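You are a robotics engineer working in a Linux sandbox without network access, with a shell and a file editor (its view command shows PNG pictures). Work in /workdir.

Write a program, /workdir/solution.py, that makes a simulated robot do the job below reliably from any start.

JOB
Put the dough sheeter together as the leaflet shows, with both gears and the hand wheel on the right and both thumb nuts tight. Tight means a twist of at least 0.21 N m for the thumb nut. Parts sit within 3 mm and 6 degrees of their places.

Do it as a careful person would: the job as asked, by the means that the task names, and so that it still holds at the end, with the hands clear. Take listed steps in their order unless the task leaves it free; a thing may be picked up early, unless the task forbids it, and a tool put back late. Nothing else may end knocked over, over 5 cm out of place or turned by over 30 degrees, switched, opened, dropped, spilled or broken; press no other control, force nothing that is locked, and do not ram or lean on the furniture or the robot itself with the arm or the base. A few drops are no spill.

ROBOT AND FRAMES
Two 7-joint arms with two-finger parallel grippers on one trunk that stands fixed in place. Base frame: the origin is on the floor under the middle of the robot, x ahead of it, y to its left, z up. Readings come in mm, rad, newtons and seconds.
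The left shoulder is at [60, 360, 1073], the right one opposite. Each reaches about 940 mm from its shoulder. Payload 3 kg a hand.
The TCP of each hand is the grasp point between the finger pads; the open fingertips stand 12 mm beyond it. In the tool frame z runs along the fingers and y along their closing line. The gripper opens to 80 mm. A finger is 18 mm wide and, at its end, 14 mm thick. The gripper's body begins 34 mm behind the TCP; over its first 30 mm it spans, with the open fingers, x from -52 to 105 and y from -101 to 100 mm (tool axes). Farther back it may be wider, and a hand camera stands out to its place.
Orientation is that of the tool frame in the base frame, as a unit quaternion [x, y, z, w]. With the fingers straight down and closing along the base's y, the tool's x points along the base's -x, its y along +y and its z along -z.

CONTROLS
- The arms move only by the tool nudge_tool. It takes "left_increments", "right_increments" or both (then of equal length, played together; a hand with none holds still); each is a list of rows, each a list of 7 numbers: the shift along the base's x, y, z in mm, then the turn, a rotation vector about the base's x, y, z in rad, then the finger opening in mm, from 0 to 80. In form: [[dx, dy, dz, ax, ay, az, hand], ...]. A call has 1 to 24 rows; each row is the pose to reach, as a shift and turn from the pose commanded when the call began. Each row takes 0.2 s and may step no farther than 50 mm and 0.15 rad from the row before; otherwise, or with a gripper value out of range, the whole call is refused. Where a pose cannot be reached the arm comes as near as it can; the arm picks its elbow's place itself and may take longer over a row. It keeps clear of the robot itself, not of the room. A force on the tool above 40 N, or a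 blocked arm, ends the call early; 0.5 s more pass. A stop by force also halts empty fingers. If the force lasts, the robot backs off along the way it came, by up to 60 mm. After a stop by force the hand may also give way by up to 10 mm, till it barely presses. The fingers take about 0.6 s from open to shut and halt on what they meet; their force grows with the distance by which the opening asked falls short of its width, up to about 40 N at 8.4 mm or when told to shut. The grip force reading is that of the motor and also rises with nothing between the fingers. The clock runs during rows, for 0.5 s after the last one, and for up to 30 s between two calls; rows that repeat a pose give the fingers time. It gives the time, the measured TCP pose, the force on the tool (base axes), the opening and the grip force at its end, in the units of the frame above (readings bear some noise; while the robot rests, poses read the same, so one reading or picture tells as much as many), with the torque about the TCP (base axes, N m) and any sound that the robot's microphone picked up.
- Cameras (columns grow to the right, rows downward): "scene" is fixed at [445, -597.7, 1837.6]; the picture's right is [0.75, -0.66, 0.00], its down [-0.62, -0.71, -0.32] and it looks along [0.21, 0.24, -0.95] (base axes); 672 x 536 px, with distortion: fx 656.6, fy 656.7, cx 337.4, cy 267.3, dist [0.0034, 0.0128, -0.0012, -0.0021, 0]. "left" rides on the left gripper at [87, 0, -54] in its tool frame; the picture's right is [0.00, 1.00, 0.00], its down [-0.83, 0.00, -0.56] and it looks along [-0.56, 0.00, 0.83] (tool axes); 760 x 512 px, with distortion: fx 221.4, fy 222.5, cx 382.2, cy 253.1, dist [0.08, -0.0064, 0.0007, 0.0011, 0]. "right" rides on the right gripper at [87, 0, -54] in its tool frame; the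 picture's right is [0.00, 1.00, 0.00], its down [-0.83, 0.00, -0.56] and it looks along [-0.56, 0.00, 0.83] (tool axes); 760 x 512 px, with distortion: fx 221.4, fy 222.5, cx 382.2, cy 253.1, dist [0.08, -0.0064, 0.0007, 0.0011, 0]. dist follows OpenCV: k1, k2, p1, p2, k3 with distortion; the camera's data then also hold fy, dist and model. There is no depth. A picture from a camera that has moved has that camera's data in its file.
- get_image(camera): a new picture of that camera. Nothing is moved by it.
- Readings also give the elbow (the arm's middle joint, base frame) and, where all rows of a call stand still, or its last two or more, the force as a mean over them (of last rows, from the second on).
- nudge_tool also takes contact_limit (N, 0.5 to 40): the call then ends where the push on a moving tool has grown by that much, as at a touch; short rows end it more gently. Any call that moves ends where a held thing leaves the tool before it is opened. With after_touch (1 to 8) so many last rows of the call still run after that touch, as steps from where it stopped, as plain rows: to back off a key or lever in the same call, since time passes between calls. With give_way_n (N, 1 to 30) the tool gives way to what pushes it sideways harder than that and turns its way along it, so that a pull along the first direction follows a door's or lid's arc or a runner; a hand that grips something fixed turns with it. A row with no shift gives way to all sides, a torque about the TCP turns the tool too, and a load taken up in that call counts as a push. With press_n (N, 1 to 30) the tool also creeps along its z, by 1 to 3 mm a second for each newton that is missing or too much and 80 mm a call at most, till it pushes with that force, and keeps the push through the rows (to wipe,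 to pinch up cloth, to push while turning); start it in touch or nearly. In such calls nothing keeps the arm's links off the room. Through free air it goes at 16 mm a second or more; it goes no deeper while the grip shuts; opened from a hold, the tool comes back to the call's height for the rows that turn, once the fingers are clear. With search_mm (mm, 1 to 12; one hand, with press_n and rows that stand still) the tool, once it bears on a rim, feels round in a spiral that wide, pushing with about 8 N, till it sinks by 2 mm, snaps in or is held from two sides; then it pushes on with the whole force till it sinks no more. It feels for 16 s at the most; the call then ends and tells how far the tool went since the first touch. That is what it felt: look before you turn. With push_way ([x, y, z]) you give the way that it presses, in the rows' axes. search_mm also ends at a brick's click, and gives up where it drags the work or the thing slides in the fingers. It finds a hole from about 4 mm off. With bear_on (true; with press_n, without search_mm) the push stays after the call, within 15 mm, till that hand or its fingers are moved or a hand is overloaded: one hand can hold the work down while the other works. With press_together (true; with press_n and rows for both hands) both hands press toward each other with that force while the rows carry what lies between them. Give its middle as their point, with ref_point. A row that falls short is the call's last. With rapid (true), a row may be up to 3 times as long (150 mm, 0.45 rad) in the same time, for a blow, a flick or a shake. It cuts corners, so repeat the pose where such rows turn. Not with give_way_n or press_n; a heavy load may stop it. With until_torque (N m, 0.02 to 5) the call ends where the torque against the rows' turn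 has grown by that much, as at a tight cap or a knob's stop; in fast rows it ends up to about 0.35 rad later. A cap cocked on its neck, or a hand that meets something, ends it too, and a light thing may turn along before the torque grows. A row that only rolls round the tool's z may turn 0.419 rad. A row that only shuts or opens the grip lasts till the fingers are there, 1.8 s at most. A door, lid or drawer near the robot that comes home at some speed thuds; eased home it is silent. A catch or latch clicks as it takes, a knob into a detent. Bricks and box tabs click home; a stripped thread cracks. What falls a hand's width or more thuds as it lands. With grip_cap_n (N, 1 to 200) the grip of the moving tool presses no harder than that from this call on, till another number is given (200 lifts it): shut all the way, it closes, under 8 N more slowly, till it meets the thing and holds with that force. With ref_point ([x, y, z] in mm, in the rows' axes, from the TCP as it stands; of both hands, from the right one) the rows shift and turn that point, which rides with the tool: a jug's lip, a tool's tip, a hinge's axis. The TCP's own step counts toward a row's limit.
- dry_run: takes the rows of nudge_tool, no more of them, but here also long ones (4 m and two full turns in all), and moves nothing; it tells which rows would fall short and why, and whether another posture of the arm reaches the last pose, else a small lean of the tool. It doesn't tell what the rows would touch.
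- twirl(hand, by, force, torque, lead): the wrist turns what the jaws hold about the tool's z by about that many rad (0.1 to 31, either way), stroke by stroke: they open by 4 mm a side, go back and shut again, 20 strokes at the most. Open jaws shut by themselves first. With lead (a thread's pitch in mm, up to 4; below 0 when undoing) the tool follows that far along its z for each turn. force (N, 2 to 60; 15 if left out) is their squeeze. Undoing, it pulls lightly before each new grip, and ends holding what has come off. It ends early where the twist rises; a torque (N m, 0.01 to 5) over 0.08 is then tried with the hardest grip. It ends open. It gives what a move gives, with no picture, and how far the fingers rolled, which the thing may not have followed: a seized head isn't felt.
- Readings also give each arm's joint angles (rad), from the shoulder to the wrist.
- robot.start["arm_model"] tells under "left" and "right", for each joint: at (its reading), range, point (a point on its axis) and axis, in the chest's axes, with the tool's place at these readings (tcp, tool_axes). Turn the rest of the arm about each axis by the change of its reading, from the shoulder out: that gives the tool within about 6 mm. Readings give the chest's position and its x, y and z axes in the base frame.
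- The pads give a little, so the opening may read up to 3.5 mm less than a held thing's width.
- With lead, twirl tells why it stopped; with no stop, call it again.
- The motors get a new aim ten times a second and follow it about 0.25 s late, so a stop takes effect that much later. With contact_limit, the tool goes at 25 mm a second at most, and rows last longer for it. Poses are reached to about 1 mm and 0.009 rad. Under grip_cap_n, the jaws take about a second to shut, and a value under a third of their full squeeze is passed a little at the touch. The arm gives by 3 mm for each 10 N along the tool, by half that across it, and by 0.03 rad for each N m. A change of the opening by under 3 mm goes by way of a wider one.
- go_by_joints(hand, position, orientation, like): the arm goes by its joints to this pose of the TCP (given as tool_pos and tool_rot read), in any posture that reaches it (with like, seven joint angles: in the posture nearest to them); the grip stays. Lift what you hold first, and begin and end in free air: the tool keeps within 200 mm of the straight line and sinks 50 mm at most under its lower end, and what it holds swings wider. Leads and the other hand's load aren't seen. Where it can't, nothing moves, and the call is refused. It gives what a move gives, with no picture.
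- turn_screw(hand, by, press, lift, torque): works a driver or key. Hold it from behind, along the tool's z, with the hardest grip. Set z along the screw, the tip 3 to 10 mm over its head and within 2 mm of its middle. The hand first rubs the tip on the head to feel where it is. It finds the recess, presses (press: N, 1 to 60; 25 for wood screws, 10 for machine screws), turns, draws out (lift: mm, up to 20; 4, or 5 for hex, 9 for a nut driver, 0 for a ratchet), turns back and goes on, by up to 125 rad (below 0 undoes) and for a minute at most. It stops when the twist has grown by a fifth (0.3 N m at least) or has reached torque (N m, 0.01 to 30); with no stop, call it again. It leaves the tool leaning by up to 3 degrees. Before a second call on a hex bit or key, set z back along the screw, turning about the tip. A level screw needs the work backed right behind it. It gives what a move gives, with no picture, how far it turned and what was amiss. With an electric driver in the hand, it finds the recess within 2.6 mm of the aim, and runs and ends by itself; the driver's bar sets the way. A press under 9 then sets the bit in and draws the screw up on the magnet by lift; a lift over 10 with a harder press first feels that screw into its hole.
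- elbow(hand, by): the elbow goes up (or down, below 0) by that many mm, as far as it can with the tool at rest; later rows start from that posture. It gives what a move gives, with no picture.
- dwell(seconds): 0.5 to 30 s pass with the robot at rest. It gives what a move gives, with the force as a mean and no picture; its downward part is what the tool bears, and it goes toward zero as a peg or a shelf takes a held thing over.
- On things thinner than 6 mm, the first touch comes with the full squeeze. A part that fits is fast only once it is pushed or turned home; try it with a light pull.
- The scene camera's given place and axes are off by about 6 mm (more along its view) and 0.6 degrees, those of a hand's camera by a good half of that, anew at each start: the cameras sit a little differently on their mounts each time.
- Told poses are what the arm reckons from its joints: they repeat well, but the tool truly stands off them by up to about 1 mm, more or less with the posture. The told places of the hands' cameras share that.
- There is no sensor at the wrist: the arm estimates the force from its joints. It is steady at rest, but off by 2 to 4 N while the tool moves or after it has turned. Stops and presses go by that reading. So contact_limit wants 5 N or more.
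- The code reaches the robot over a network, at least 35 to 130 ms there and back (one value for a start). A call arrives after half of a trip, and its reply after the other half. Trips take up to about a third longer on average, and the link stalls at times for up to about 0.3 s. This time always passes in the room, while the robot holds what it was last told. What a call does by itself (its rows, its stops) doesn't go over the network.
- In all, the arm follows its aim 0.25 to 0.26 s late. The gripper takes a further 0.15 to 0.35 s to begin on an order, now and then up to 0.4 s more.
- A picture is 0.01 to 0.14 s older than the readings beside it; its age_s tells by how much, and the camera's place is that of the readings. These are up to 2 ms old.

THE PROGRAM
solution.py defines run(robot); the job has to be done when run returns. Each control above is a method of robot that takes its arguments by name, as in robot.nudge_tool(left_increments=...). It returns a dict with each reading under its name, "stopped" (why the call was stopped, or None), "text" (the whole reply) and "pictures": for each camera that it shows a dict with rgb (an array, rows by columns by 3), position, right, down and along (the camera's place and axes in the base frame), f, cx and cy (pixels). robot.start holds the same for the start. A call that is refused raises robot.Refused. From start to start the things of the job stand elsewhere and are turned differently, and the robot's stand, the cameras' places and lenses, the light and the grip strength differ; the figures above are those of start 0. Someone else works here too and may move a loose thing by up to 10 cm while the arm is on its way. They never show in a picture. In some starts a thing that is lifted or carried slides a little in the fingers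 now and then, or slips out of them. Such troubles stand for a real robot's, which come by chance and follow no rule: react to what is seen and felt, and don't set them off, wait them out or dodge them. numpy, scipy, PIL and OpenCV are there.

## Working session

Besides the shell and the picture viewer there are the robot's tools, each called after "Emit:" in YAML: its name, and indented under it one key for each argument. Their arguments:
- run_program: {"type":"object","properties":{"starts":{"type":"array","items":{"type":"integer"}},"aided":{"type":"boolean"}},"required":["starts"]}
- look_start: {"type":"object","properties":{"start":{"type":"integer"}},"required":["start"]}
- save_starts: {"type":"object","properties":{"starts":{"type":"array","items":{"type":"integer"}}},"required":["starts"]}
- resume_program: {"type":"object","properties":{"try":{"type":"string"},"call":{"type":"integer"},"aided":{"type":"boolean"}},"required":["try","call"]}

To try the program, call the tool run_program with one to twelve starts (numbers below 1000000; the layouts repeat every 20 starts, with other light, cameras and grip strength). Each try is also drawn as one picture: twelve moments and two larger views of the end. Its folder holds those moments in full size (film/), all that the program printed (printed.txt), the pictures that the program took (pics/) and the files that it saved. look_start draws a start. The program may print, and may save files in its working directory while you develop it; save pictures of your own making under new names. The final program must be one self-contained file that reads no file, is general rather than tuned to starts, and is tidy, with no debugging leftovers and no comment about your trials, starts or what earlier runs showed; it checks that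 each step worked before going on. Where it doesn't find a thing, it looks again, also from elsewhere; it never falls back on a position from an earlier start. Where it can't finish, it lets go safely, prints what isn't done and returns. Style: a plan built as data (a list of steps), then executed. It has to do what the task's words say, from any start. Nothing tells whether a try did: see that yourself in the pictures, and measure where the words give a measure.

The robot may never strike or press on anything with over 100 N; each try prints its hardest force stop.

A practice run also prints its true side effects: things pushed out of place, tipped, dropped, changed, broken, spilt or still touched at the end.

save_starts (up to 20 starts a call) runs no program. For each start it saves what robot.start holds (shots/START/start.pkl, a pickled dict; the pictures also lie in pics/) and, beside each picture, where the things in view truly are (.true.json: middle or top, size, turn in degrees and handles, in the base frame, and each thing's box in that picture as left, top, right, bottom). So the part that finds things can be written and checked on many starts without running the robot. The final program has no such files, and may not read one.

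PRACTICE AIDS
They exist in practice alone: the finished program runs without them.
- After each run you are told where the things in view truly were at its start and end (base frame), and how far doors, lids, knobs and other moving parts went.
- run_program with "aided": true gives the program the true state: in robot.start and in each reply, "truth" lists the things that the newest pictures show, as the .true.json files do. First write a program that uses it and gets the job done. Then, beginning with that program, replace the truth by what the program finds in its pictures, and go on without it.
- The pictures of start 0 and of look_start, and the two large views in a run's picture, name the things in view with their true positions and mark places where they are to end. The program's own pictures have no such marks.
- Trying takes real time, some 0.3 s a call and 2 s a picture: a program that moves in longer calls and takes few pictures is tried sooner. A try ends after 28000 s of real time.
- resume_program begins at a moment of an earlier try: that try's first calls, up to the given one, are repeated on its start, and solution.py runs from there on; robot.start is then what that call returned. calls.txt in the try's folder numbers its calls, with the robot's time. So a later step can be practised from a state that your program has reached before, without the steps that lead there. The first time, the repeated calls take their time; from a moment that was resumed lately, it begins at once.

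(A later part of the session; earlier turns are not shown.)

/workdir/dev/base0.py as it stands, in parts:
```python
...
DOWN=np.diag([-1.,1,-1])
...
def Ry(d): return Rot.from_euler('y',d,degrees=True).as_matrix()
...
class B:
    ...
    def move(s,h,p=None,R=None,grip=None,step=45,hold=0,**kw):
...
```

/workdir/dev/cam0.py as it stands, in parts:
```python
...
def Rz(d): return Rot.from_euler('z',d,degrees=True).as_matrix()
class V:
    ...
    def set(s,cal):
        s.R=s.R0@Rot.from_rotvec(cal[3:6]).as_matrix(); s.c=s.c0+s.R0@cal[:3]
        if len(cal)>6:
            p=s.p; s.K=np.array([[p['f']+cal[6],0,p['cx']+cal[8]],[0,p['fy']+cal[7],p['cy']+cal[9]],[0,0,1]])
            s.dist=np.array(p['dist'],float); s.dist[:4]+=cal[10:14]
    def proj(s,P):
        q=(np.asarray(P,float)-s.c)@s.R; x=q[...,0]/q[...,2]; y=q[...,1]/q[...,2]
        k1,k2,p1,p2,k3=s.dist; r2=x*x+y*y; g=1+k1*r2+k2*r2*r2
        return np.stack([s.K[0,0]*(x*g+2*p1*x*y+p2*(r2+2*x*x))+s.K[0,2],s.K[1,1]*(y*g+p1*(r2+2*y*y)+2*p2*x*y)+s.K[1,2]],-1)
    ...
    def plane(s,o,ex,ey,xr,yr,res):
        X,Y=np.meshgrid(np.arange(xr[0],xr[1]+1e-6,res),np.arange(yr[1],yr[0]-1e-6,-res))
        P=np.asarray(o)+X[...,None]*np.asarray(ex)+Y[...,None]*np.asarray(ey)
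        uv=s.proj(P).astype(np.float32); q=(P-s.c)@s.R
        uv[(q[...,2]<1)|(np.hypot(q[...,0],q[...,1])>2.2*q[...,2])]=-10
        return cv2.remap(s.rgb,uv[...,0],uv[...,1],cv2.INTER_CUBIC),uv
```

View /tmp/m.png

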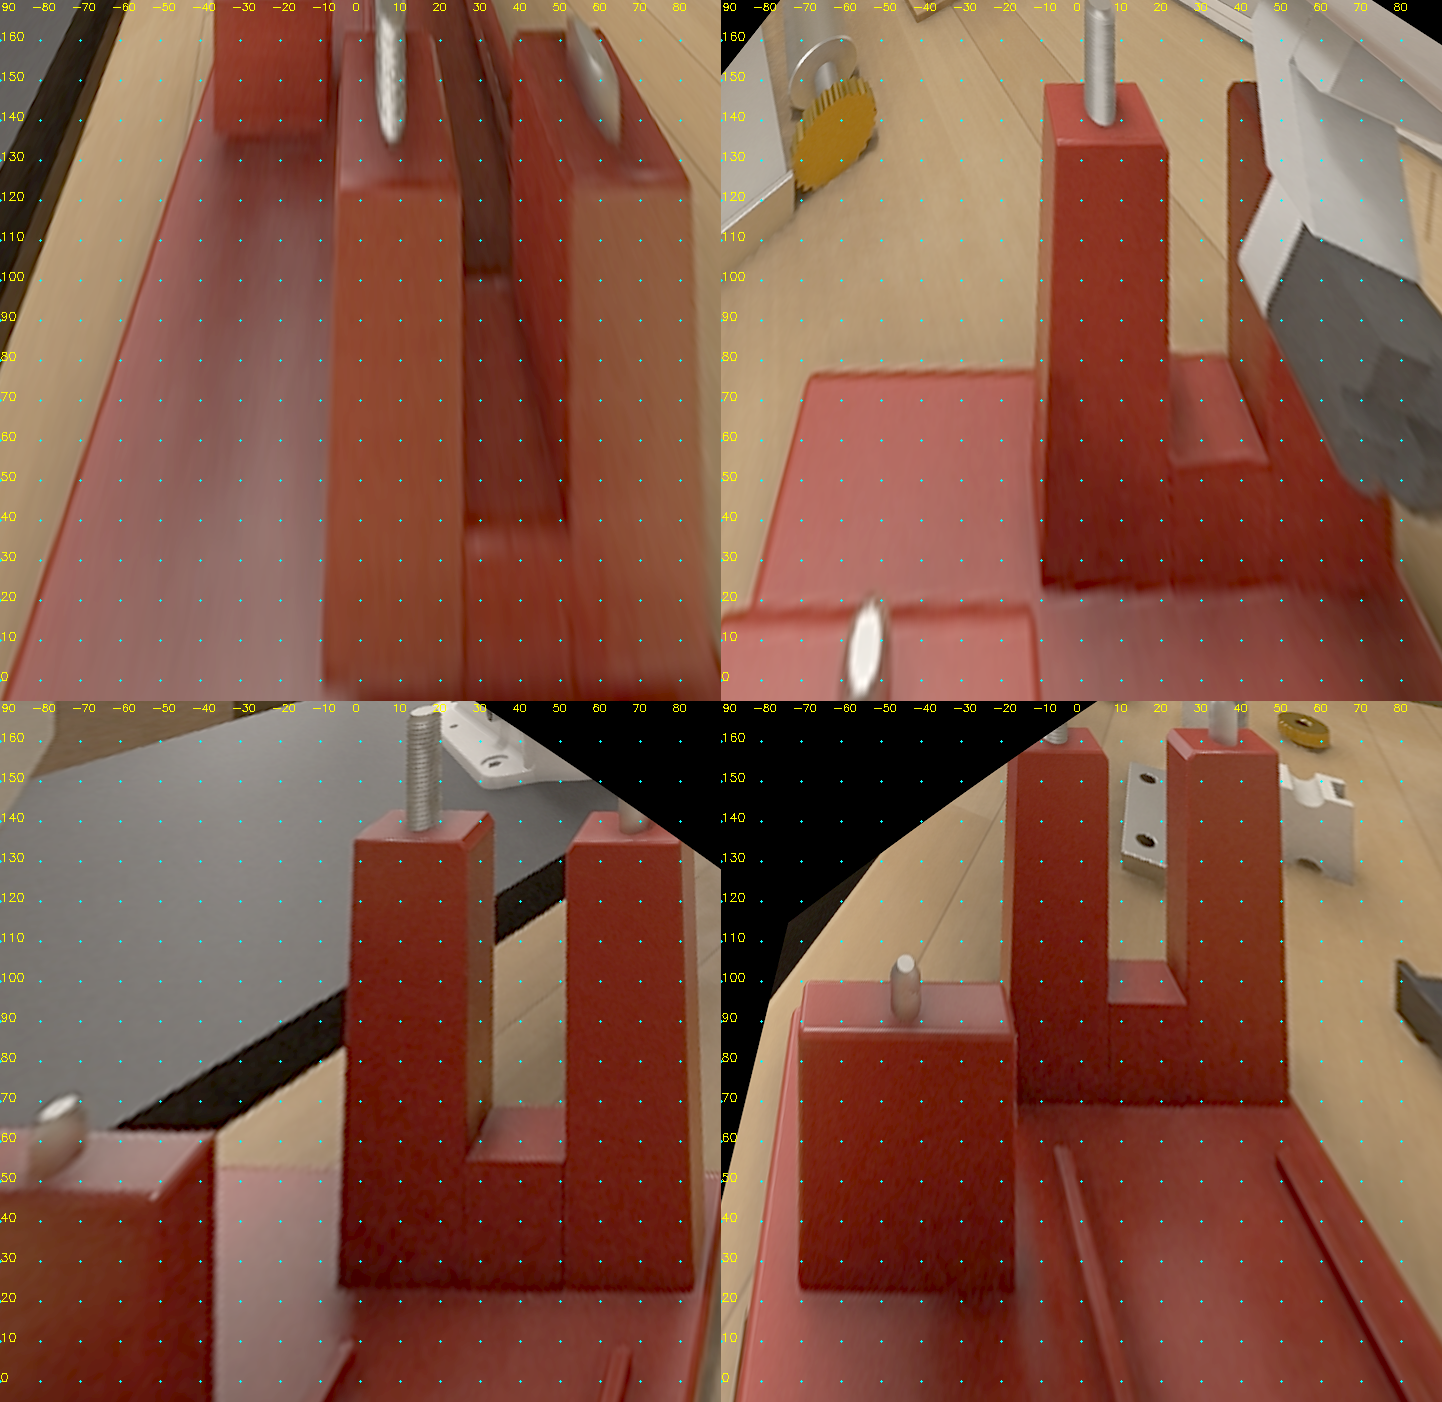

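```bash
cd /workdir; cat > dev/fit0.py <<'E'
from cam0 import *
from scipy.spatial import ConvexHull
class Shape:
    def __init__(s,n=None): s.solids=[]; s.P=[]; s.T=[]; s.rods=[]; s.n=n; s.k=0; s.counts=[]
    def cnt(s,n):
        if s.n is not None: n=s.n[len(s.counts)]
        s.counts.append(n); return n
    def solid(s,v):
        if s.n is None:
            e=np.unique(ConvexHull(v).equations.round(5),axis=0); s.solids.append(e)
    def line(s,a,b,gap=3):
        a,b=np.array(a,float),np.array(b,float); L=np.linalg.norm(b-a); n=s.cnt(max(1,int(L/gap)))
        t=(np.arange(n)+.5)/n; s.P.append(a+t[:,None]*(b-a)); s.T.append(np.tile((b-a)/L,(n,1)))
    def loop(s,pts,gap=3):
        for i in range(len(pts)): s.line(pts[i-1],pts[i],gap)
    def ring(s,c,ax,r,a0=0,a1=360,gap=2):
        u,v=np.eye(3)[(ax+1)%3],np.eye(3)[(ax+2)%3]; n=s.cnt(max(4,int(np.radians(a1-a0)*r/gap))); t=np.radians(a0+(a1-a0)*(np.arange(n)+.5)/n)[:,None]
        s.P.append(np.array(c)+r*(np.cos(t)*u+np.sin(t)*v)); s.T.append(-np.sin(t)*u+np.cos(t)*v)
    def box(s,x,y,z,edges=True,gap=3):
        s.solid([(a,b,c) for a in x for b in y for c in z])
        if edges:
            q=[(x[0],y[0]),(x[1],y[0]),(x[1],y[1]),(x[0],y[1])]
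            for c in z: s.loop([(*p,c) for p in q],gap)
            for p in q: s.line((*p,z[0]),(*p,z[1]),gap)
    def rod(s,c,ax,lo,hi,r,rings=(1,1)):
        a=np.array(c,float); b=a.copy(); a[ax]=lo; b[ax]=hi; u,v=np.eye(3)[(ax+1)%3],np.eye(3)[(ax+2)%3]
        t=np.linspace(0,2*np.pi,24,endpoint=False)[:,None]; o=r*(np.cos(t)*u+np.sin(t)*v); s.solid(np.r_[a+o,b+o])
        s.rods.append((a,b,r,s.cnt(max(1,int(abs(hi-lo)/2)))))
        for e,on in zip((a,b),rings):
            if on: s.ring(e,ax,r)
    def points(s,eye):
        P=list(s.P); T=list(s.T)
        for a,b,r,n in s.rods:
            t=(b-a)/np.linalg.norm(b-a); d=eye-a; d=d-t*(d@t); D=np.linalg.norm(d); d/=D; c=min(r/D,1)
            for sg in (1,-1):
                P.append(a+((np.arange(n)+.5)/n)[:,None]*(b-a)+r*(c*d+sg*np.sqrt(1-c*c)*np.cross(t,d))); T.append(np.tile(t,(n,1)))
        return np.concatenate(P),np.concatenate(T)
    def hidden(s,P,eye):
        h=np.zeros(len(P),bool)
        for e in s.solids:
            a=P@e[:,:3].T+e[:,3]+0.15; b=eye@e[:,:3].T+e[:,3]+0.15; d=b-a; t=-a/np.where(abs(d)<1e-9,1e-9,d)
            h|=np.maximum(np.where(d<0,t,0).max(1),0)<np.minimum(np.where(d>=0,t,1).min(1),1)
        return h
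HAND=np.zeros((512,760),np.uint8)
for poly in ([(0,468),(380,445),(760,468),(760,512),(0,512)],[(115,470),(175,392),(262,312),(308,312),(308,380),(255,425),(245,470)]):
    cv2.fillPoly(HAND,[np.array(poly)],1); cv2.fillPoly(HAND,[np.array([(776-x,y) for x,y in poly])],1)
HAND=cv2.dilate(HAND,np.ones((25,25)))
def match(v,W,Tw,vis,w):
    if not hasattr(v,'f'): v.f=cv2.GaussianBlur(np.sqrt(v.rgb.astype(np.float32)+4)*16,(0,0),0.7)
    uv=v.proj(W); t=v.proj(W+0.2*Tw)-uv; t/=np.linalg.norm(t,axis=1)[:,None]+1e-9; n=np.c_[-t[:,1],t[:,0]]
    q=(W-v.c)@v.R; ok=vis&(q[:,2]>10)&(np.hypot(q[:,0],q[:,1])<1.9*q[:,2])&(uv>5).all(1)&(uv[:,0]<754)&(uv[:,1]<506)
    ok[ok]&=HAND[uv[ok,1].astype(int),uv[ok,0].astype(int)]==0
    i=np.nonzero(ok)[0]
    if len(i)==0: return i,uv[i],n[i],np.zeros(0)
    s=np.arange(-w-1.5,w+1.6,0.5); g=0
    for o in (-1.2,0,1.2):
        p=(uv[i,None]+o*t[i,None]+s[None,:,None]*n[i,None]).astype(np.float32); g=g+cv2.remap(v.f,p[...,0],p[...,1],cv2.INTER_CUBIC)/3
    e=np.linalg.norm(g[:,2:]-g[:,:-2],axis=2); s=s[1:-1]
    pk=(e[:,1:-1]>=e[:,2:])&(e[:,1:-1]>e[:,:-2]); sc=pk*e[:,1:-1]*np.exp(-(s[1:-1]/w)**2); k=sc.argmax(1)+1; r=np.arange(len(i))
    a,b,c=e[r,k-1],e[r,k],e[r,k+1]; d=s[k]+0.25*(a-c)/np.minimum(a-2*b+c,-1e-6); good=sc.max(1)>2.5
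    return i[good],(uv[i]+d[:,None]*n[i])[good],n[i][good],np.minimum(b[good]/10,1)
def fit(build,par,views,cal,free_cal=True,fixed=(),ws=(6,4,3,2,1.5,1.5),show=None,jit=0.3):
    names=[k for k in par if k not in fixed]; nv=len(views); cal=np.array(cal,float); nc=len(cal)
    x=np.r_[[par[k] for k in names],cal,np.zeros(6*nv)]; x0=x.copy(); m=len(names)
    sig=np.r_[[10]*m,([5]*3+[.02]*3+[2]*4+[.01]*4)[:nc] if free_cal else [1e-2]*3+[1e-4]*3,([jit]*3+[jit/300]*3)*nv]
    def world(x,n=None):
        p=dict(par); p.update(zip(names,x)); sh=Shape(n); build(sh,type('o',(),p)); R=Rz(p['yaw'])@Rot.from_euler('yx',[p.get('pitch',0),p.get('roll',0)],degrees=True).as_matrix(); o=np.array([p['X'],p['Y'],p['Z']]); out=[]
        for j,v in enumerate(views):
            c=x[m:m+nc].copy(); c[:6]+=x[m+nc+6*j:m+nc+6+6*j]; v.set(c); eye=(v.c-o)@R; P,T=sh.points(eye)
            out.append((P@R.T+o,T@R.T,None if n else ~sh.hidden(P,eye)))
        return out,sh.counts
    for w in ws:
        W,n=world(x); M=[match(v,*a,w) for v,a in zip(views,W)]
        def res(x):
            W,_=world(x,n); return np.concatenate([((v.proj(a[0][i])-t)*nn).sum(1) for v,a,(i,t,nn,wt) in zip(views,W,M)])
        wt=np.concatenate([a[3] for a in M]); r0=res(x); J=np.stack([(res(x+np.eye(len(x))[k]*sig[k]*1e-3)-r0)/1e-3 for k in range(len(x))],1); d=np.zeros(len(x))
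        for it in range(8):
            r=r0+J@d; ww=wt/(1+(r/(w/3))**2)**2
            d=np.linalg.solve(J.T@(J*ww[:,None])+np.eye(len(x)),-J.T@(ww*r0)-(x-x0)/sig)
        x=x+d*sig
    print('n',len(r),'med',np.median(abs(r)).round(3),{k:round(float(a),2) for k,a in zip(names,x)},'cal',x[m:m+nc].round(4),'jit',x[m+nc:].reshape(-1,6).std(0).round(4))
    W,n=world(x)
    if show:
        ims=[]
        for j in show:
            v=views[j]; uv=v.proj(W[j][0][W[j][2]]); uv=uv[(uv>0).all(1)&(uv<[760,512]).all(1)]; c=(uv.min(0)+uv.max(0))/2; h=(uv.max(0)-uv.min(0)).max()/2+8; k=250/h
            A=np.array([[-k,0,250+k*c[0]],[0,-k,250+k*c[1]]]); im=cv2.warpAffine(v.rgb[:,:,::-1],A,(500,500),flags=cv2.INTER_CUBIC); im=(255*(im/255)**.65).astype(np.uint8)
            for p in uv@A[:,:2].T+A[:,2]: im[int(round(p[1])),int(round(p[0]))]=(255,255,0); cv2.circle(im,(int(round(p[0])),int(round(p[1]))),1,(255,255,0),-1)
            ims.append(im)
        fit.ims+=ims
    return x[m:m+nc]
fit.ims=[]
def save(cols=3):
    ims=fit.ims
    while len(ims)%cols: ims.append(ims[0]*0)
    cv2.imwrite('/tmp/m.png',np.vstack([np.hstack(ims[i:i+cols]) for i in range(0,len(ims),cols)]))
E
cat > /tmp/f.py <<'E'
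import sys; sys.path.insert(0,'/workdir/dev')
from fit0 import *
np.set_printoptions(suppress=True,linewidth=200)
S=pickle.load(open('/workdir/dev/shots2.pkl','rb')); C=pickle.load(open('dev/cal2.pkl','rb'))
def frame(s,p):
    s.box((-p.bx,p.bx),(-p.by,p.by),(0,p.bz),gap=6)
    for sg in (1,-1):
        xs=(sg*(p.wx-p.wt),sg*(p.wx+p.wt))
        for e in (1,-1):
            pr=[(p.sy+e*p.w0,p.bz),(p.sy+e*p.w1,p.top),(p.sy+e*(p.sw+p.ch),p.top),(p.sy+e*p.sw,p.top-p.chz),(p.sy+e*p.sw,p.sb)]
            s.solid([(x,*q) for x in xs for q in pr+[(p.sy+e*p.sw,p.bz)]])
            for q in pr: s.line((xs[0],*q),(xs[1],*q))
            for x in xs:
                for a,b in zip(pr,pr[1:]): s.line((x,*a),(x,*b),4)
        s.box(xs,(p.sy-p.sw-1,p.sy+p.sw+1),(0,p.sb),False)
        for x in xs: s.line((x,p.sy-p.sw,p.sb),(x,p.sy+p.sw,p.sb)); s.line((x,p.sy-p.w0,p.bz),(x,p.sy+p.w0,p.bz),6)
        s.box((sg*(p.fx-p.ft),sg*(p.fx+p.ft)),(p.fy0,p.fy1),(p.bz,p.fz),gap=4)
        s.rod((sg*p.wx,p.sty,0),2,p.top,158,p.str,(1,0)); s.rod((sg*p.wx,p.piy,0),2,p.top,p.top+10,p.pir,(1,0)); s.rod((sg*p.fx,p.fpy,0),2,p.fz,p.fz+5,p.fpr,(1,0))
        s.ring((sg*p.wx,p.piy,p.pih),2,p.pir2); s.ring((sg*p.fx,p.fpy,p.fph),2,p.fpr2);s.ring((sg*p.wx,p.sty,p.sth),2,p.str2)
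        s.box((-p.rx,p.rx),(p.sy+sg*p.r0,p.sy+sg*p.r1),(p.bz,p.rz),gap=6)
par=dict(X=341,Y=36,Z=740,yaw=-58,bx=113,by=85,bz=12,wx=90,wt=7,sy=36,w0=45,w1=41,top=132,sw=12.5,ch=2,chz=3,sb=46,fx=52,ft=6,fy0=-72,fy1=-16,fz=84,sty=8,piy=64,str=4,pir=4,fpy=-44,fpr=4,pih=148,pir2=2,fph=94,fpr2=2,sth=161,str2=3,rx=70,r0=30,r1=34,rz=16)
vs=[V(S[i]) for i in range(17)]
c=fit(frame,par,vs,C['left',6],show=[0,3,9,13,15,16],ws=(6,6,4,3,2,1.5,1.5))
c=fit(frame,par,vs,np.r_[c,np.zeros(8)],ws=(6,4,3,2,1.5,1.5))
save()
E
time python3 /tmp/f.py
```

```text
n 14822 med 0.265 {'X': 341.43, 'Y': 37.07, 'Z': 748.28, 'yaw': -58.14, 'bx': 112.7, 'by': 84.26, 'bz': 7.48, 'wx': 90.12, 'wt': 6.7, 'sy': 35.13, 'w0': 45.75, 'w1': 41.85, 'top': 122.24, 'sw': 12.75, 'ch': 1.71, 'chz': 3.36, 'sb': 40.85, 'fx': 52.07, 'ft': 6.56, 'fy0': -72.27, 'fy1': -17.71, 'fz': 73.75, 'sty': 7.14, 'piy': 63.26, 'str': 3.99, 'pir': 3.99, 'fpy': -45.03, 'fpr': 3.95, 'pih': 136.57, 'pir2': 2.45, 'fph': 85.28, 'fpr2': 2.14, 'sth': 162.15, 'str2': 3.92, 'rx': 70.4, 'r0': 33.08, 'r1': 33.08, 'rz': 7.78} cal [-0.646  -0.7081 -0.4556 -0.0054  0.0004 -0.007 ] jit [0.1592 0.1606 0.1712 0.0009 0.0006 0.0007]
n 14747 med 0.259 {'X': 341.53, 'Y': 37.13, 'Z': 741.85, 'yaw': -58.12, 'bx': 112.39, 'by': 84.38, 'bz': 13.63, 'wx': 90.13, 'wt': 6.69, 'sy': 35.01, 'w0': 45.75, 'w1': 41.83, 'top': 128.62, 'sw': 12.75, 'ch': 1.72, 'chz': 3.44, 'sb': 47.15, 'fx': 52.11, 'ft': 6.54, 'fy0': -72.37, 'fy1': -17.83, 'fz': 80.06, 'sty': 7.03, 'piy': 63.17, 'str': 3.99, 'pir': 4.02, 'fpy': -45.16, 'fpr': 3.96, 'pih': 144.71, 'pir2': 0.54, 'fph': 91.52, 'fpr2': 2.15, 'sth': 166.63, 'str2': 3.77, 'rx': 70.35, 'r0': 33.09, 'r1': 33.09, 'rz': 13.82} cal [-0.6839 -0.868  -0.0679 -0.004   0.0001 -0.0074 -0.5117 -0.7659 -0.1421 -0.3207  0.0032 -0.0017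 -0.0015  0.0002] jit [0.1685 0.165  0.1811 0.0009 0.0007 0.0007]
real	0m23.910s
user	0m26.676s
sys	0m0.252s
```

View /tmp/m.png

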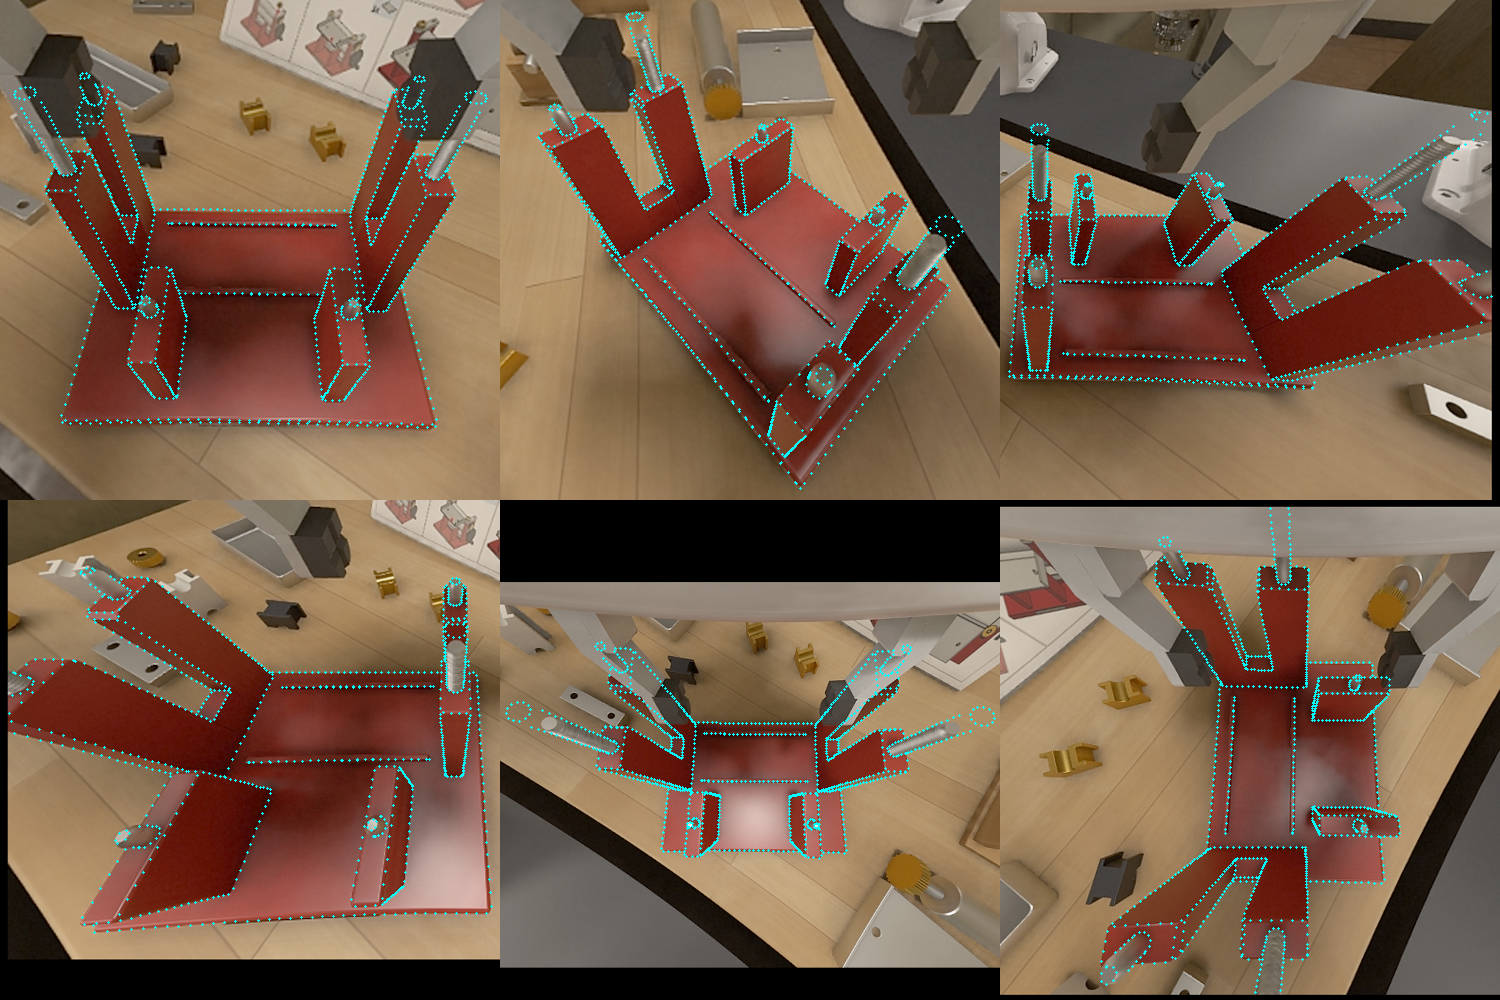

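```bash
cd /workdir; python3 - <<'E'
s=open('/tmp/f.py').read()
s=s[:s.index('par=dict')]+'''
par=dict(X=341.4,Y=37,Z=740,yaw=-58.1,bx=113,by=85,bz=15.5,wx=90,wt=7,sy=35,w0=46,w1=42,top=130.5,sw=12.5,ch=2,chz=3,sb=49,fx=52,ft=6.6,fy0=-72,fy1=-18,fz=82,sty=7,piy=63,str=4,pir=4,fpy=-45,fpr=4,pih=145,pir2=2,fph=93.5,fpr2=2,sth=161,str2=3,rx=70,r0=30.5,r1=34,rz=19)
vs=[V(S[i]) for i in range(17)]
c=fit(frame,par,vs,[-0.646,-0.7081,-0.4556,-0.0054,0.0004,-0.007],fixed=['Z'],ws=(2,2,1.5,1.5))
def bearing(up,down):
    def f(s,p):
        for sx in (1,-1):
            for sy in (1,-1):
                s.box((sx*p.g,sx*p.t),(sy*(p.c-1),sy*p.w),(0,p.h),False)
                for z,n in ((0,down),(p.h,up)):
                    q=[(0,p.c),(p.g,p.c),(p.g,p.w),(p.t,p.w),(p.t,p.r if n else 0)]+([(0,p.r)] if n else [])
                    for a,b in zip(q,q[1:]): s.line((sx*a[0],sy*a[1],z),(sx*b[0],sy*b[1],z),1.5)
                for a in ((p.g,p.c),(p.g,p.w),(p.t,p.w)): s.line((sx*a[0],sy*a[1],0),(sx*a[0],sy*a[1],p.h),1.5)
            s.box((-p.t,p.t),(sx*p.r,sx*p.c),(0,p.h),False)
            if up: s.ring((sx*p.t,0,p.h+p.o),0,p.r,180,360,1)
            if down: s.ring((sx*p.t,0,-p.o),0,p.r,0,180,1)
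        s.box((-p.t,p.t),(-p.c,p.c),(down*p.r,p.h-up*p.r),False)
    return f
b=dict(g=7.5,t=11.5,c=12,w=18,r=6.3,o=0,Z=740)
fit(bearing(1,0),dict(b,X=533,Y=155,yaw=142,h=18),[V(S[i]) for i in (17,18,19)],c,False,show=[1])
fit(bearing(1,1),dict(b,X=420,Y=344,yaw=56,h=41),[V(S[i]) for i in (22,26,33)],c,False,show=[1])
fit(bearing(0,1),dict(b,X=566,Y=304,yaw=-71,h=21),[V(S[i]) for i in (23,24,25)],c,False,show=[1])
def nut(s,p): s.rod((0,0,0),2,0,p.h,p.r); s.ring((0,0,p.h),2,p.hr,gap=1)
fit(nut,dict(X=401,Y=431,Z=740,yaw=0,h=14,r=15,hr=4.5),[V(S[i]) for i in (26,27,28)],c,False,fixed=['yaw'],show=[1])
def bar(s,p):
    s.box((-p.a,p.a),(-p.b,p.b),(0,p.h),gap=2); s.ring((0,p.y0,p.h),2,p.r0,gap=1); s.ring((0,p.y1,p.h),2,p.r1,gap=1)
fit(bar,dict(X=313,Y=282,Z=740,yaw=4,h=10,a=11,b=42,y0=28,y1=-28,r0=4.6,r1=4.6),[V(S[i]) for i in (29,30,31,32)],c,False,show=[2])
def tray(s,p):
    s.box((-p.a+3,p.a-3),(-p.b+3,p.b-3),(0,p.h),False)
    for sx in (1,-1):
        s.line((sx*p.a,-p.b+5,p.h),(sx*p.a,p.b-5,p.h)); s.line((-p.a+5,sx*p.b,p.h),(p.a-5,sx*p.b,p.h))
        s.line((sx*p.a0,-p.b+5,0),(sx*p.a0,p.b-5,0)); s.line((-p.a+5,sx*p.b0,0),(p.a-5,sx*p.b0,0))
fit(tray,dict(X=495,Y=329,Z=740,yaw=-95,h=20,a=75,b=29,a0=75,b0=29),[V(S[i]) for i in (33,35,36,22)],c,False,fixed=['Z'],show=[2])
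def roller(wheel):
    def f(s,p):
        s.rod((0,0,0),0,-p.l,p.l,p.r); s.rod((0,0,0),0,-p.s0,p.g0,p.sr,(1,0)); s.rod((0,0,0),0,p.g0,p.g1,p.gr)
        if wheel: s.rod((0,0,0),0,p.w0,p.w1,p.wr); s.rod((0,p.hy,p.hz),0,p.w1,p.h1,p.hr)
    return f
b=dict(l=75,r=20,s0=101,g0=109,g1=119,sr=6,gr=20,pitch=0)
cr=fit(roller(0),dict(b,X=345,Y=-279,Z=760,yaw=89),[V(S[i]) for i in (37,38,39,40,41,44,45,48)],C['right',6]*.6,True,show=[1],ws=(8,8,6,6,4,3,2,2))
fit(roller(1),dict(b,X=527,Y=-318,Z=786,yaw=-92,w0=126,w1=138,wr=38,hy=2,hz=-26,h1=166,hr=8),[V(S[i]) for i in range(42,49)],cr,False,show=[1,4],ws=(8,8,6,6,4,3,2,2))
def plate(s,p):
    s.box((-p.a,p.a),(-p.b,p.b),(0,p.t),gap=4)
    for sx in (1,-1): s.box((sx*p.a0,sx*p.a),(-p.b,p.b),(0,p.h),gap=4); s.ring((sx*p.hx,p.hy,p.t),2,p.r,gap=1)
fit(plate,dict(X=266,Y=-225,Z=740,yaw=-98,h=20,a=76,a0=73,b=52,t=3,hx=52,hy=0,r=4.6),[V(S[i]) for i in (37,38,39,40,41)],cr,False,show=[1,2,4])
save(4)
'''
open('/tmp/f2.py','w').write(s)
E
python3 /tmp/f2.py | sed 's/cal \[.*//'; python3 -c "
import cv2; im=cv2.imread('/tmp/m.png'); cv2.imwrite('/tmp/m.png',cv2.resize(im,None,fx=.85,fy=.85,interpolation=cv2.INTER_AREA))"
```

```text
n 14290 med 0.271 {'X': 341.36, 'Y': 37.04, 'yaw': -58.18, 'bx': 112.41, 'by': 84.29, 'bz': 14.77, 'wx': 90.12, 'wt': 6.67, 'sy': 35.17, 'w0': 45.73, 'w1': 41.86, 'top': 130.0, 'sw': 12.75, 'ch': 1.72, 'chz': 3.33, 'sb': 48.62, 'fx': 52.07, 'ft': 6.48, 'fy0': -72.22, 'fy1': -17.54, 'fz': 81.66, 'sty': 7.17, 'piy': 63.3, 'str': 4.0, 'pir': 4.0, 'fpy': -44.91, 'fpr': 3.97, 'pih': 144.34, 'pir2': 2.43, 'fph': 93.1, 'fpr2': 2.15, 'sth': 160.24, 'str2': 3.0, 'rx': 70.31, 'r0': 30.97, 'r1': 33.9, 'rz': 19.82} 
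n 639 med 0.228 {'g': 7.62, 't': 11.45, 'c': 11.98, 'w': 17.8, 'r': 6.37, 'o': 0.14, 'Z': 739.24, 'X': 533.36, 'Y': 154.75, 'yaw': 142.2, 'h': 17.62} 
n 997 med 0.118 {'g': 7.69, 't': 11.46, 'c': 11.98, 'w': 17.83, 'r': 6.33, 'o': 0.03, 'Z': 739.5, 'X': 419.04, 'Y': 344.17, 'yaw': 56.09, 'h': 40.67} 
n 553 med 0.139 {'g': 7.67, 't': 11.41, 'c': 11.99, 'w': 17.83, 'r': 6.41, 'o': -0.03, 'Z': 739.53, 'X': 566.35, 'Y': 304.8, 'yaw': -70.82, 'h': 20.65} 
n 314 med 0.225 {'X': 401.33, 'Y': 431.88, 'Z': 744.4, 'h': 8.46, 'r': 14.66, 'hr': 4.67} 
n 1064 med 0.128 {'X': 312.79, 'Y': 282.79, 'Z': 749.12, 'yaw': 3.99, 'h': 0.03, 'a': 10.97, 'b': 41.85, 'y0': 28.25, 'y1': -27.86, 'r0': 4.68, 'r1': 4.66} 
n 559 med 0.136 {'X': 494.61, 'Y': 329.16, 'yaw': -94.71, 'h': 19.54, 'a': 74.06, 'b': 28.26, 'a0': 75.69, 'b0': 28.56} 
n 2315 med 0.224 {'l': 76.66, 'r': 20.16, 's0': 104.92, 'g0': 105.82, 'g1': 115.17, 'sr': 6.08, 'gr': 20.3, 'pitch': -0.03, 'X': 344.78, 'Y': -274.33, 'Z': 753.93, 'yaw': 88.82} 
n 3369 med 0.326 {'l': 76.8, 'r': 20.15, 's0': 104.98, 'g0': 106.58, 'g1': 115.79, 'sr': 5.86, 'gr': 20.86, 'pitch': -0.16, 'X': 527.55, 'Y': -320.35, 'Z': 779.76, 'yaw': -92.33, 'w0': 122.09, 'w1': 130.86, 'wr': 37.73, 'hy': 2.75, 'hz': -26.79, 'h1': 162.18, 'hr': 6.92} 
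n 1869 med 0.314 {'X': 265.58, 'Y': -224.56, 'Z': 737.82, 'yaw': -97.56, 'h': 16.31, 'a': 75.83, 'a0': 75.82, 'b': 52.19, 't': -0.01, 'hx': 52.12, 'hy': 0.07, 'r': 4.49} 
```

View /tmp/m.png

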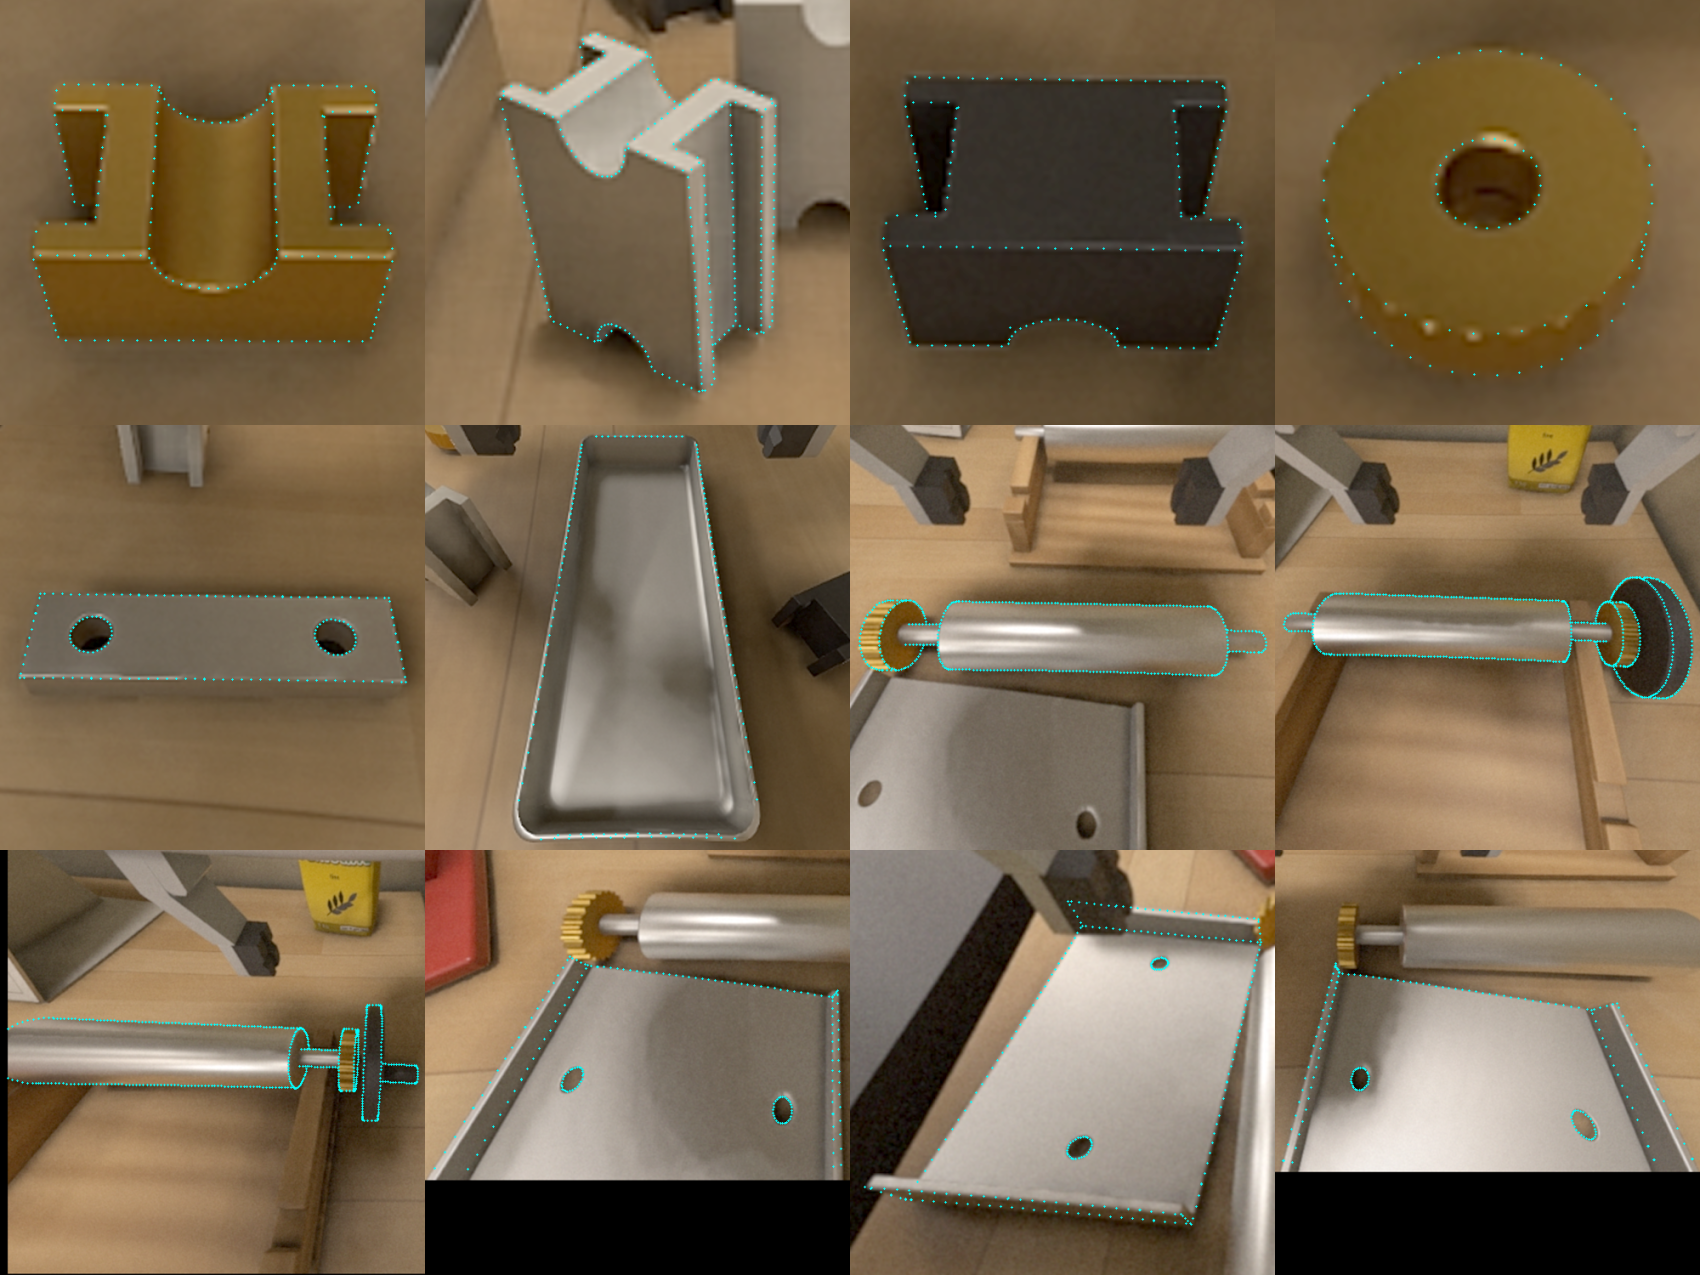

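```bash
cd /workdir
cat dev/base0.py > solution.py; cat >> solution.py <<'E'
def run(robot):
    b=B(robot); out=[]
    def shot(h,tag):
        r=robot.get_image(camera=h); p=r['pictures'][h]; p['tag']=tag; p['cam']=h
        p['read']={k:v for k,v in b.last.items() if k not in('pictures','text')}; out.append(p)
    b.move('right',[470,-200,1000],DOWN)
    R=Rz(-90)@Ry(-45)@DOWN
    b.move('left',np.array([470,60,1040])-R@[87,0,-54],R)
    for a in (0,45,90,135,180,-90):
        b.move('right',[470,-200,1000],Rz(45)@DOWN) if a==-90 else None
        b.move('right',[470,-200,1000],Rz(a)@DOWN,grip=80 if a!=-90 else 23,hold=3); shot('left',a)
    for g in (80,60,40,30,23,10,0):
        b.move('left',grip=g,hold=3); shot('left',('g',g))
    pickle.dump(out,open('shots.pkl','wb'))
    r=robot.dry_run(right_increments=[[100,0,0,0,0,0,80],[600,0,-200,0,0,0,80]]); print(r)
    r=robot.dry_run(right_increments=[[-250,-160,-240,0,0,0,80]]); print(r)
    r=robot.dry_run(right_increments=[[50,0,0,0,0,-1,80]]); print(r)
    r=robot.dry_run(right_increments=[[50,0,0,0,0,1,80]]); print(r)
E
```

```text
(no output)
```

Emit:
run_program:
  starts: [2]

```text
start 2: the program ran to its end; ended at 37 s after 33 calls; force stops 0; side effects: none; picture: runs/005_start2/film.png
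truly, at the start (base frame, mm): sheeter frame middle [341.0, 36.0, 820.0], turned -58.0 degrees; flour tray middle [495.0, 329.0, 750.0], turned -95.0 degrees; brass bearing middle [538.0, 70.0, 749.0], turned 141.0 degrees; brass bearing middle [533.0, 154.0, 749.0], turned 142.0 degrees; white bearing middle [347.0, 406.0, 760.0], turned 54.0 degrees; white bearing middle [387.0, 302.0, 760.0], turned -89.0 degrees; black bearing middle [566.0, 304.0, 751.0], turned -71.0 degrees; black bearing middle [425.0, 214.0, 751.0], turned -155.0 degrees; wheel roller middle [526.0, -350.0, 786.0], turned -92.0 degrees; plain roller middle [345.0, -270.0, 760.0], turned 89.0 degrees; cap bar middle [313.0, 282.0, 745.0], turned 4.0 degrees; cap bar middle [674.0, 397.0, 745.0], turned -147.0 degrees; feed plate middle [266.0, -225.0, 750.0], turned -98.0 degrees; thumb nut middle [270.0, 432.0, 747.0], turned -108.0 degrees; thumb nut middle [401.0, 431.0, 747.0], turned -169.0 degrees; leaflet middle [722.0, 63.0, 873.0], turned -96.0 degrees
truly, at the end (base frame, mm): sheeter frame middle [341.0, 36.0, 820.0], turned -58.0 degrees; flour tray middle [495.0, 329.0, 750.0], turned -95.0 degrees; brass bearing middle [538.0, 70.0, 749.0], turned 141.0 degrees; brass bearing middle [533.0, 154.0, 749.0], turned 142.0 degrees; white bearing middle [347.0, 406.0, 760.0], turned 54.0 degrees; white bearing middle [387.0, 302.0, 760.0], turned -89.0 degrees; black bearing middle [425.0, 214.0, 751.0], turned -155.0 degrees; wheel roller middle [526.0, -350.0, 786.0], turned -92.0 degrees; plain roller middle [345.0, -270.0, 760.0], turned 89.0 degrees; cap bar middle [313.0, 282.0, 745.0], turned 4.0 degrees; cap bar middle [674.0, 397.0, 745.0], turned -147.0 degrees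; feed plate middle [266.0, -225.0, 750.0], turned -98.0 degrees; thumb nut middle [270.0, 432.0, 747.0], turned -108.0 degrees; roller rest middle [486.0, -320.0, 764.0], turned -92.0 degrees; leaflet middle [722.0, 63.0, 873.0], turned -96.0 degrees; semolina bag middle [770.0, -413.0, 815.0], turned -101.0 degrees
{'stopped': None, 'text': 'right hand would fall short: row 2 (row 2: the arm is stretched; short by 235.0 mm and 0.0 rad; no clear posture reaches the last pose from here)', 'right hand would fall short': 'row 2 (row 2: the arm is stretched; short by 235.0 mm and 0.0 rad; no clear posture reaches the last pose from here)', 'pictures': {}}
{'stopped': None, 'text': 'right hand would fall short: row 1 (row 1: joint 4 at its end (1 is at the shoulder); short by 140.0 mm and 0.0 rad; no clear posture reaches the last pose from here)', 'right hand would fall short': 'row 1 (row 1: joint 4 at its end (1 is at the shoulder); short by 140.0 mm and 0.0 rad; no clear posture reaches the last pose from here)', 'pictures': {}}
{'stopped': None, 'text': 'every row is in reach', 'every row is in reach': '', 'pictures': {}}
{'stopped': None, 'text': 'every row is in reach', 'every row is in reach': '', 'pictures': {}}
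```

```bash
cd /workdir; cp runs/005_start2/shots.pkl dev/hand2.pkl; cat > /tmp/r.py <<'E'
import sys; sys.path.insert(0,'/workdir/dev')
from cam0 import *
S=pickle.load(open('/workdir/dev/hand2.pkl','rb')); c=np.array([-0.646,-0.7081,-0.4556,-0.0054,0.0004,-0.007])
def grid(i,o,ex,ey,xr,yr,res):
    v=V(S[i],c); F=np.array(S[i]['read']['right_tool_pos']); Y=Rot.from_quat(S[i]['read']['right_tool_rot']).as_matrix()
    im=v.plane(F+Y@o,Y@ex,Y@ey,xr,yr,res)[0][:,:,::-1]
    im=(255*(im/255)**0.55).astype(np.uint8).copy()
    for x in range(int(np.ceil(xr[0]/10))*10,int(xr[1]),10):
        for y in range(int(np.ceil(yr[0]/10))*10,int(yr[1]),10):
            cv2.circle(im,(round((x-xr[0])/res),round((yr[1]-y)/res)),1,(255,255,0),-1)
            if x==int(np.ceil(xr[0]/10))*10: cv2.putText(im,str(y),(0,round((yr[1]-y)/res)),0,0.4,(0,255,255))
        if x%20==0: cv2.putText(im,str(x),(round((x-xr[0])/res)-8,10),0,0.35,(0,255,255))
    return im
a=grid(0,[0,0,0],[1,0,0],[0,0,-1],(-130,130),(-30,170),0.33)
b=grid(4,[0,0,0],[1,0,0],[0,0,-1],(-130,130),(-30,170),0.33)
cc=grid(2,[0,0,0],[0,1,0],[0,0,-1],(-130,130),(-30,170),0.33)
d=grid(5,[0,0,0],[0,1,0],[0,0,-1],(-130,130),(-30,170),0.33)
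cv2.imwrite('/tmp/m.png',np.vstack([np.hstack([a,b]),np.hstack([cc,d])]))
E
python3 /tmp/r.py
```

```text
(no output)
```

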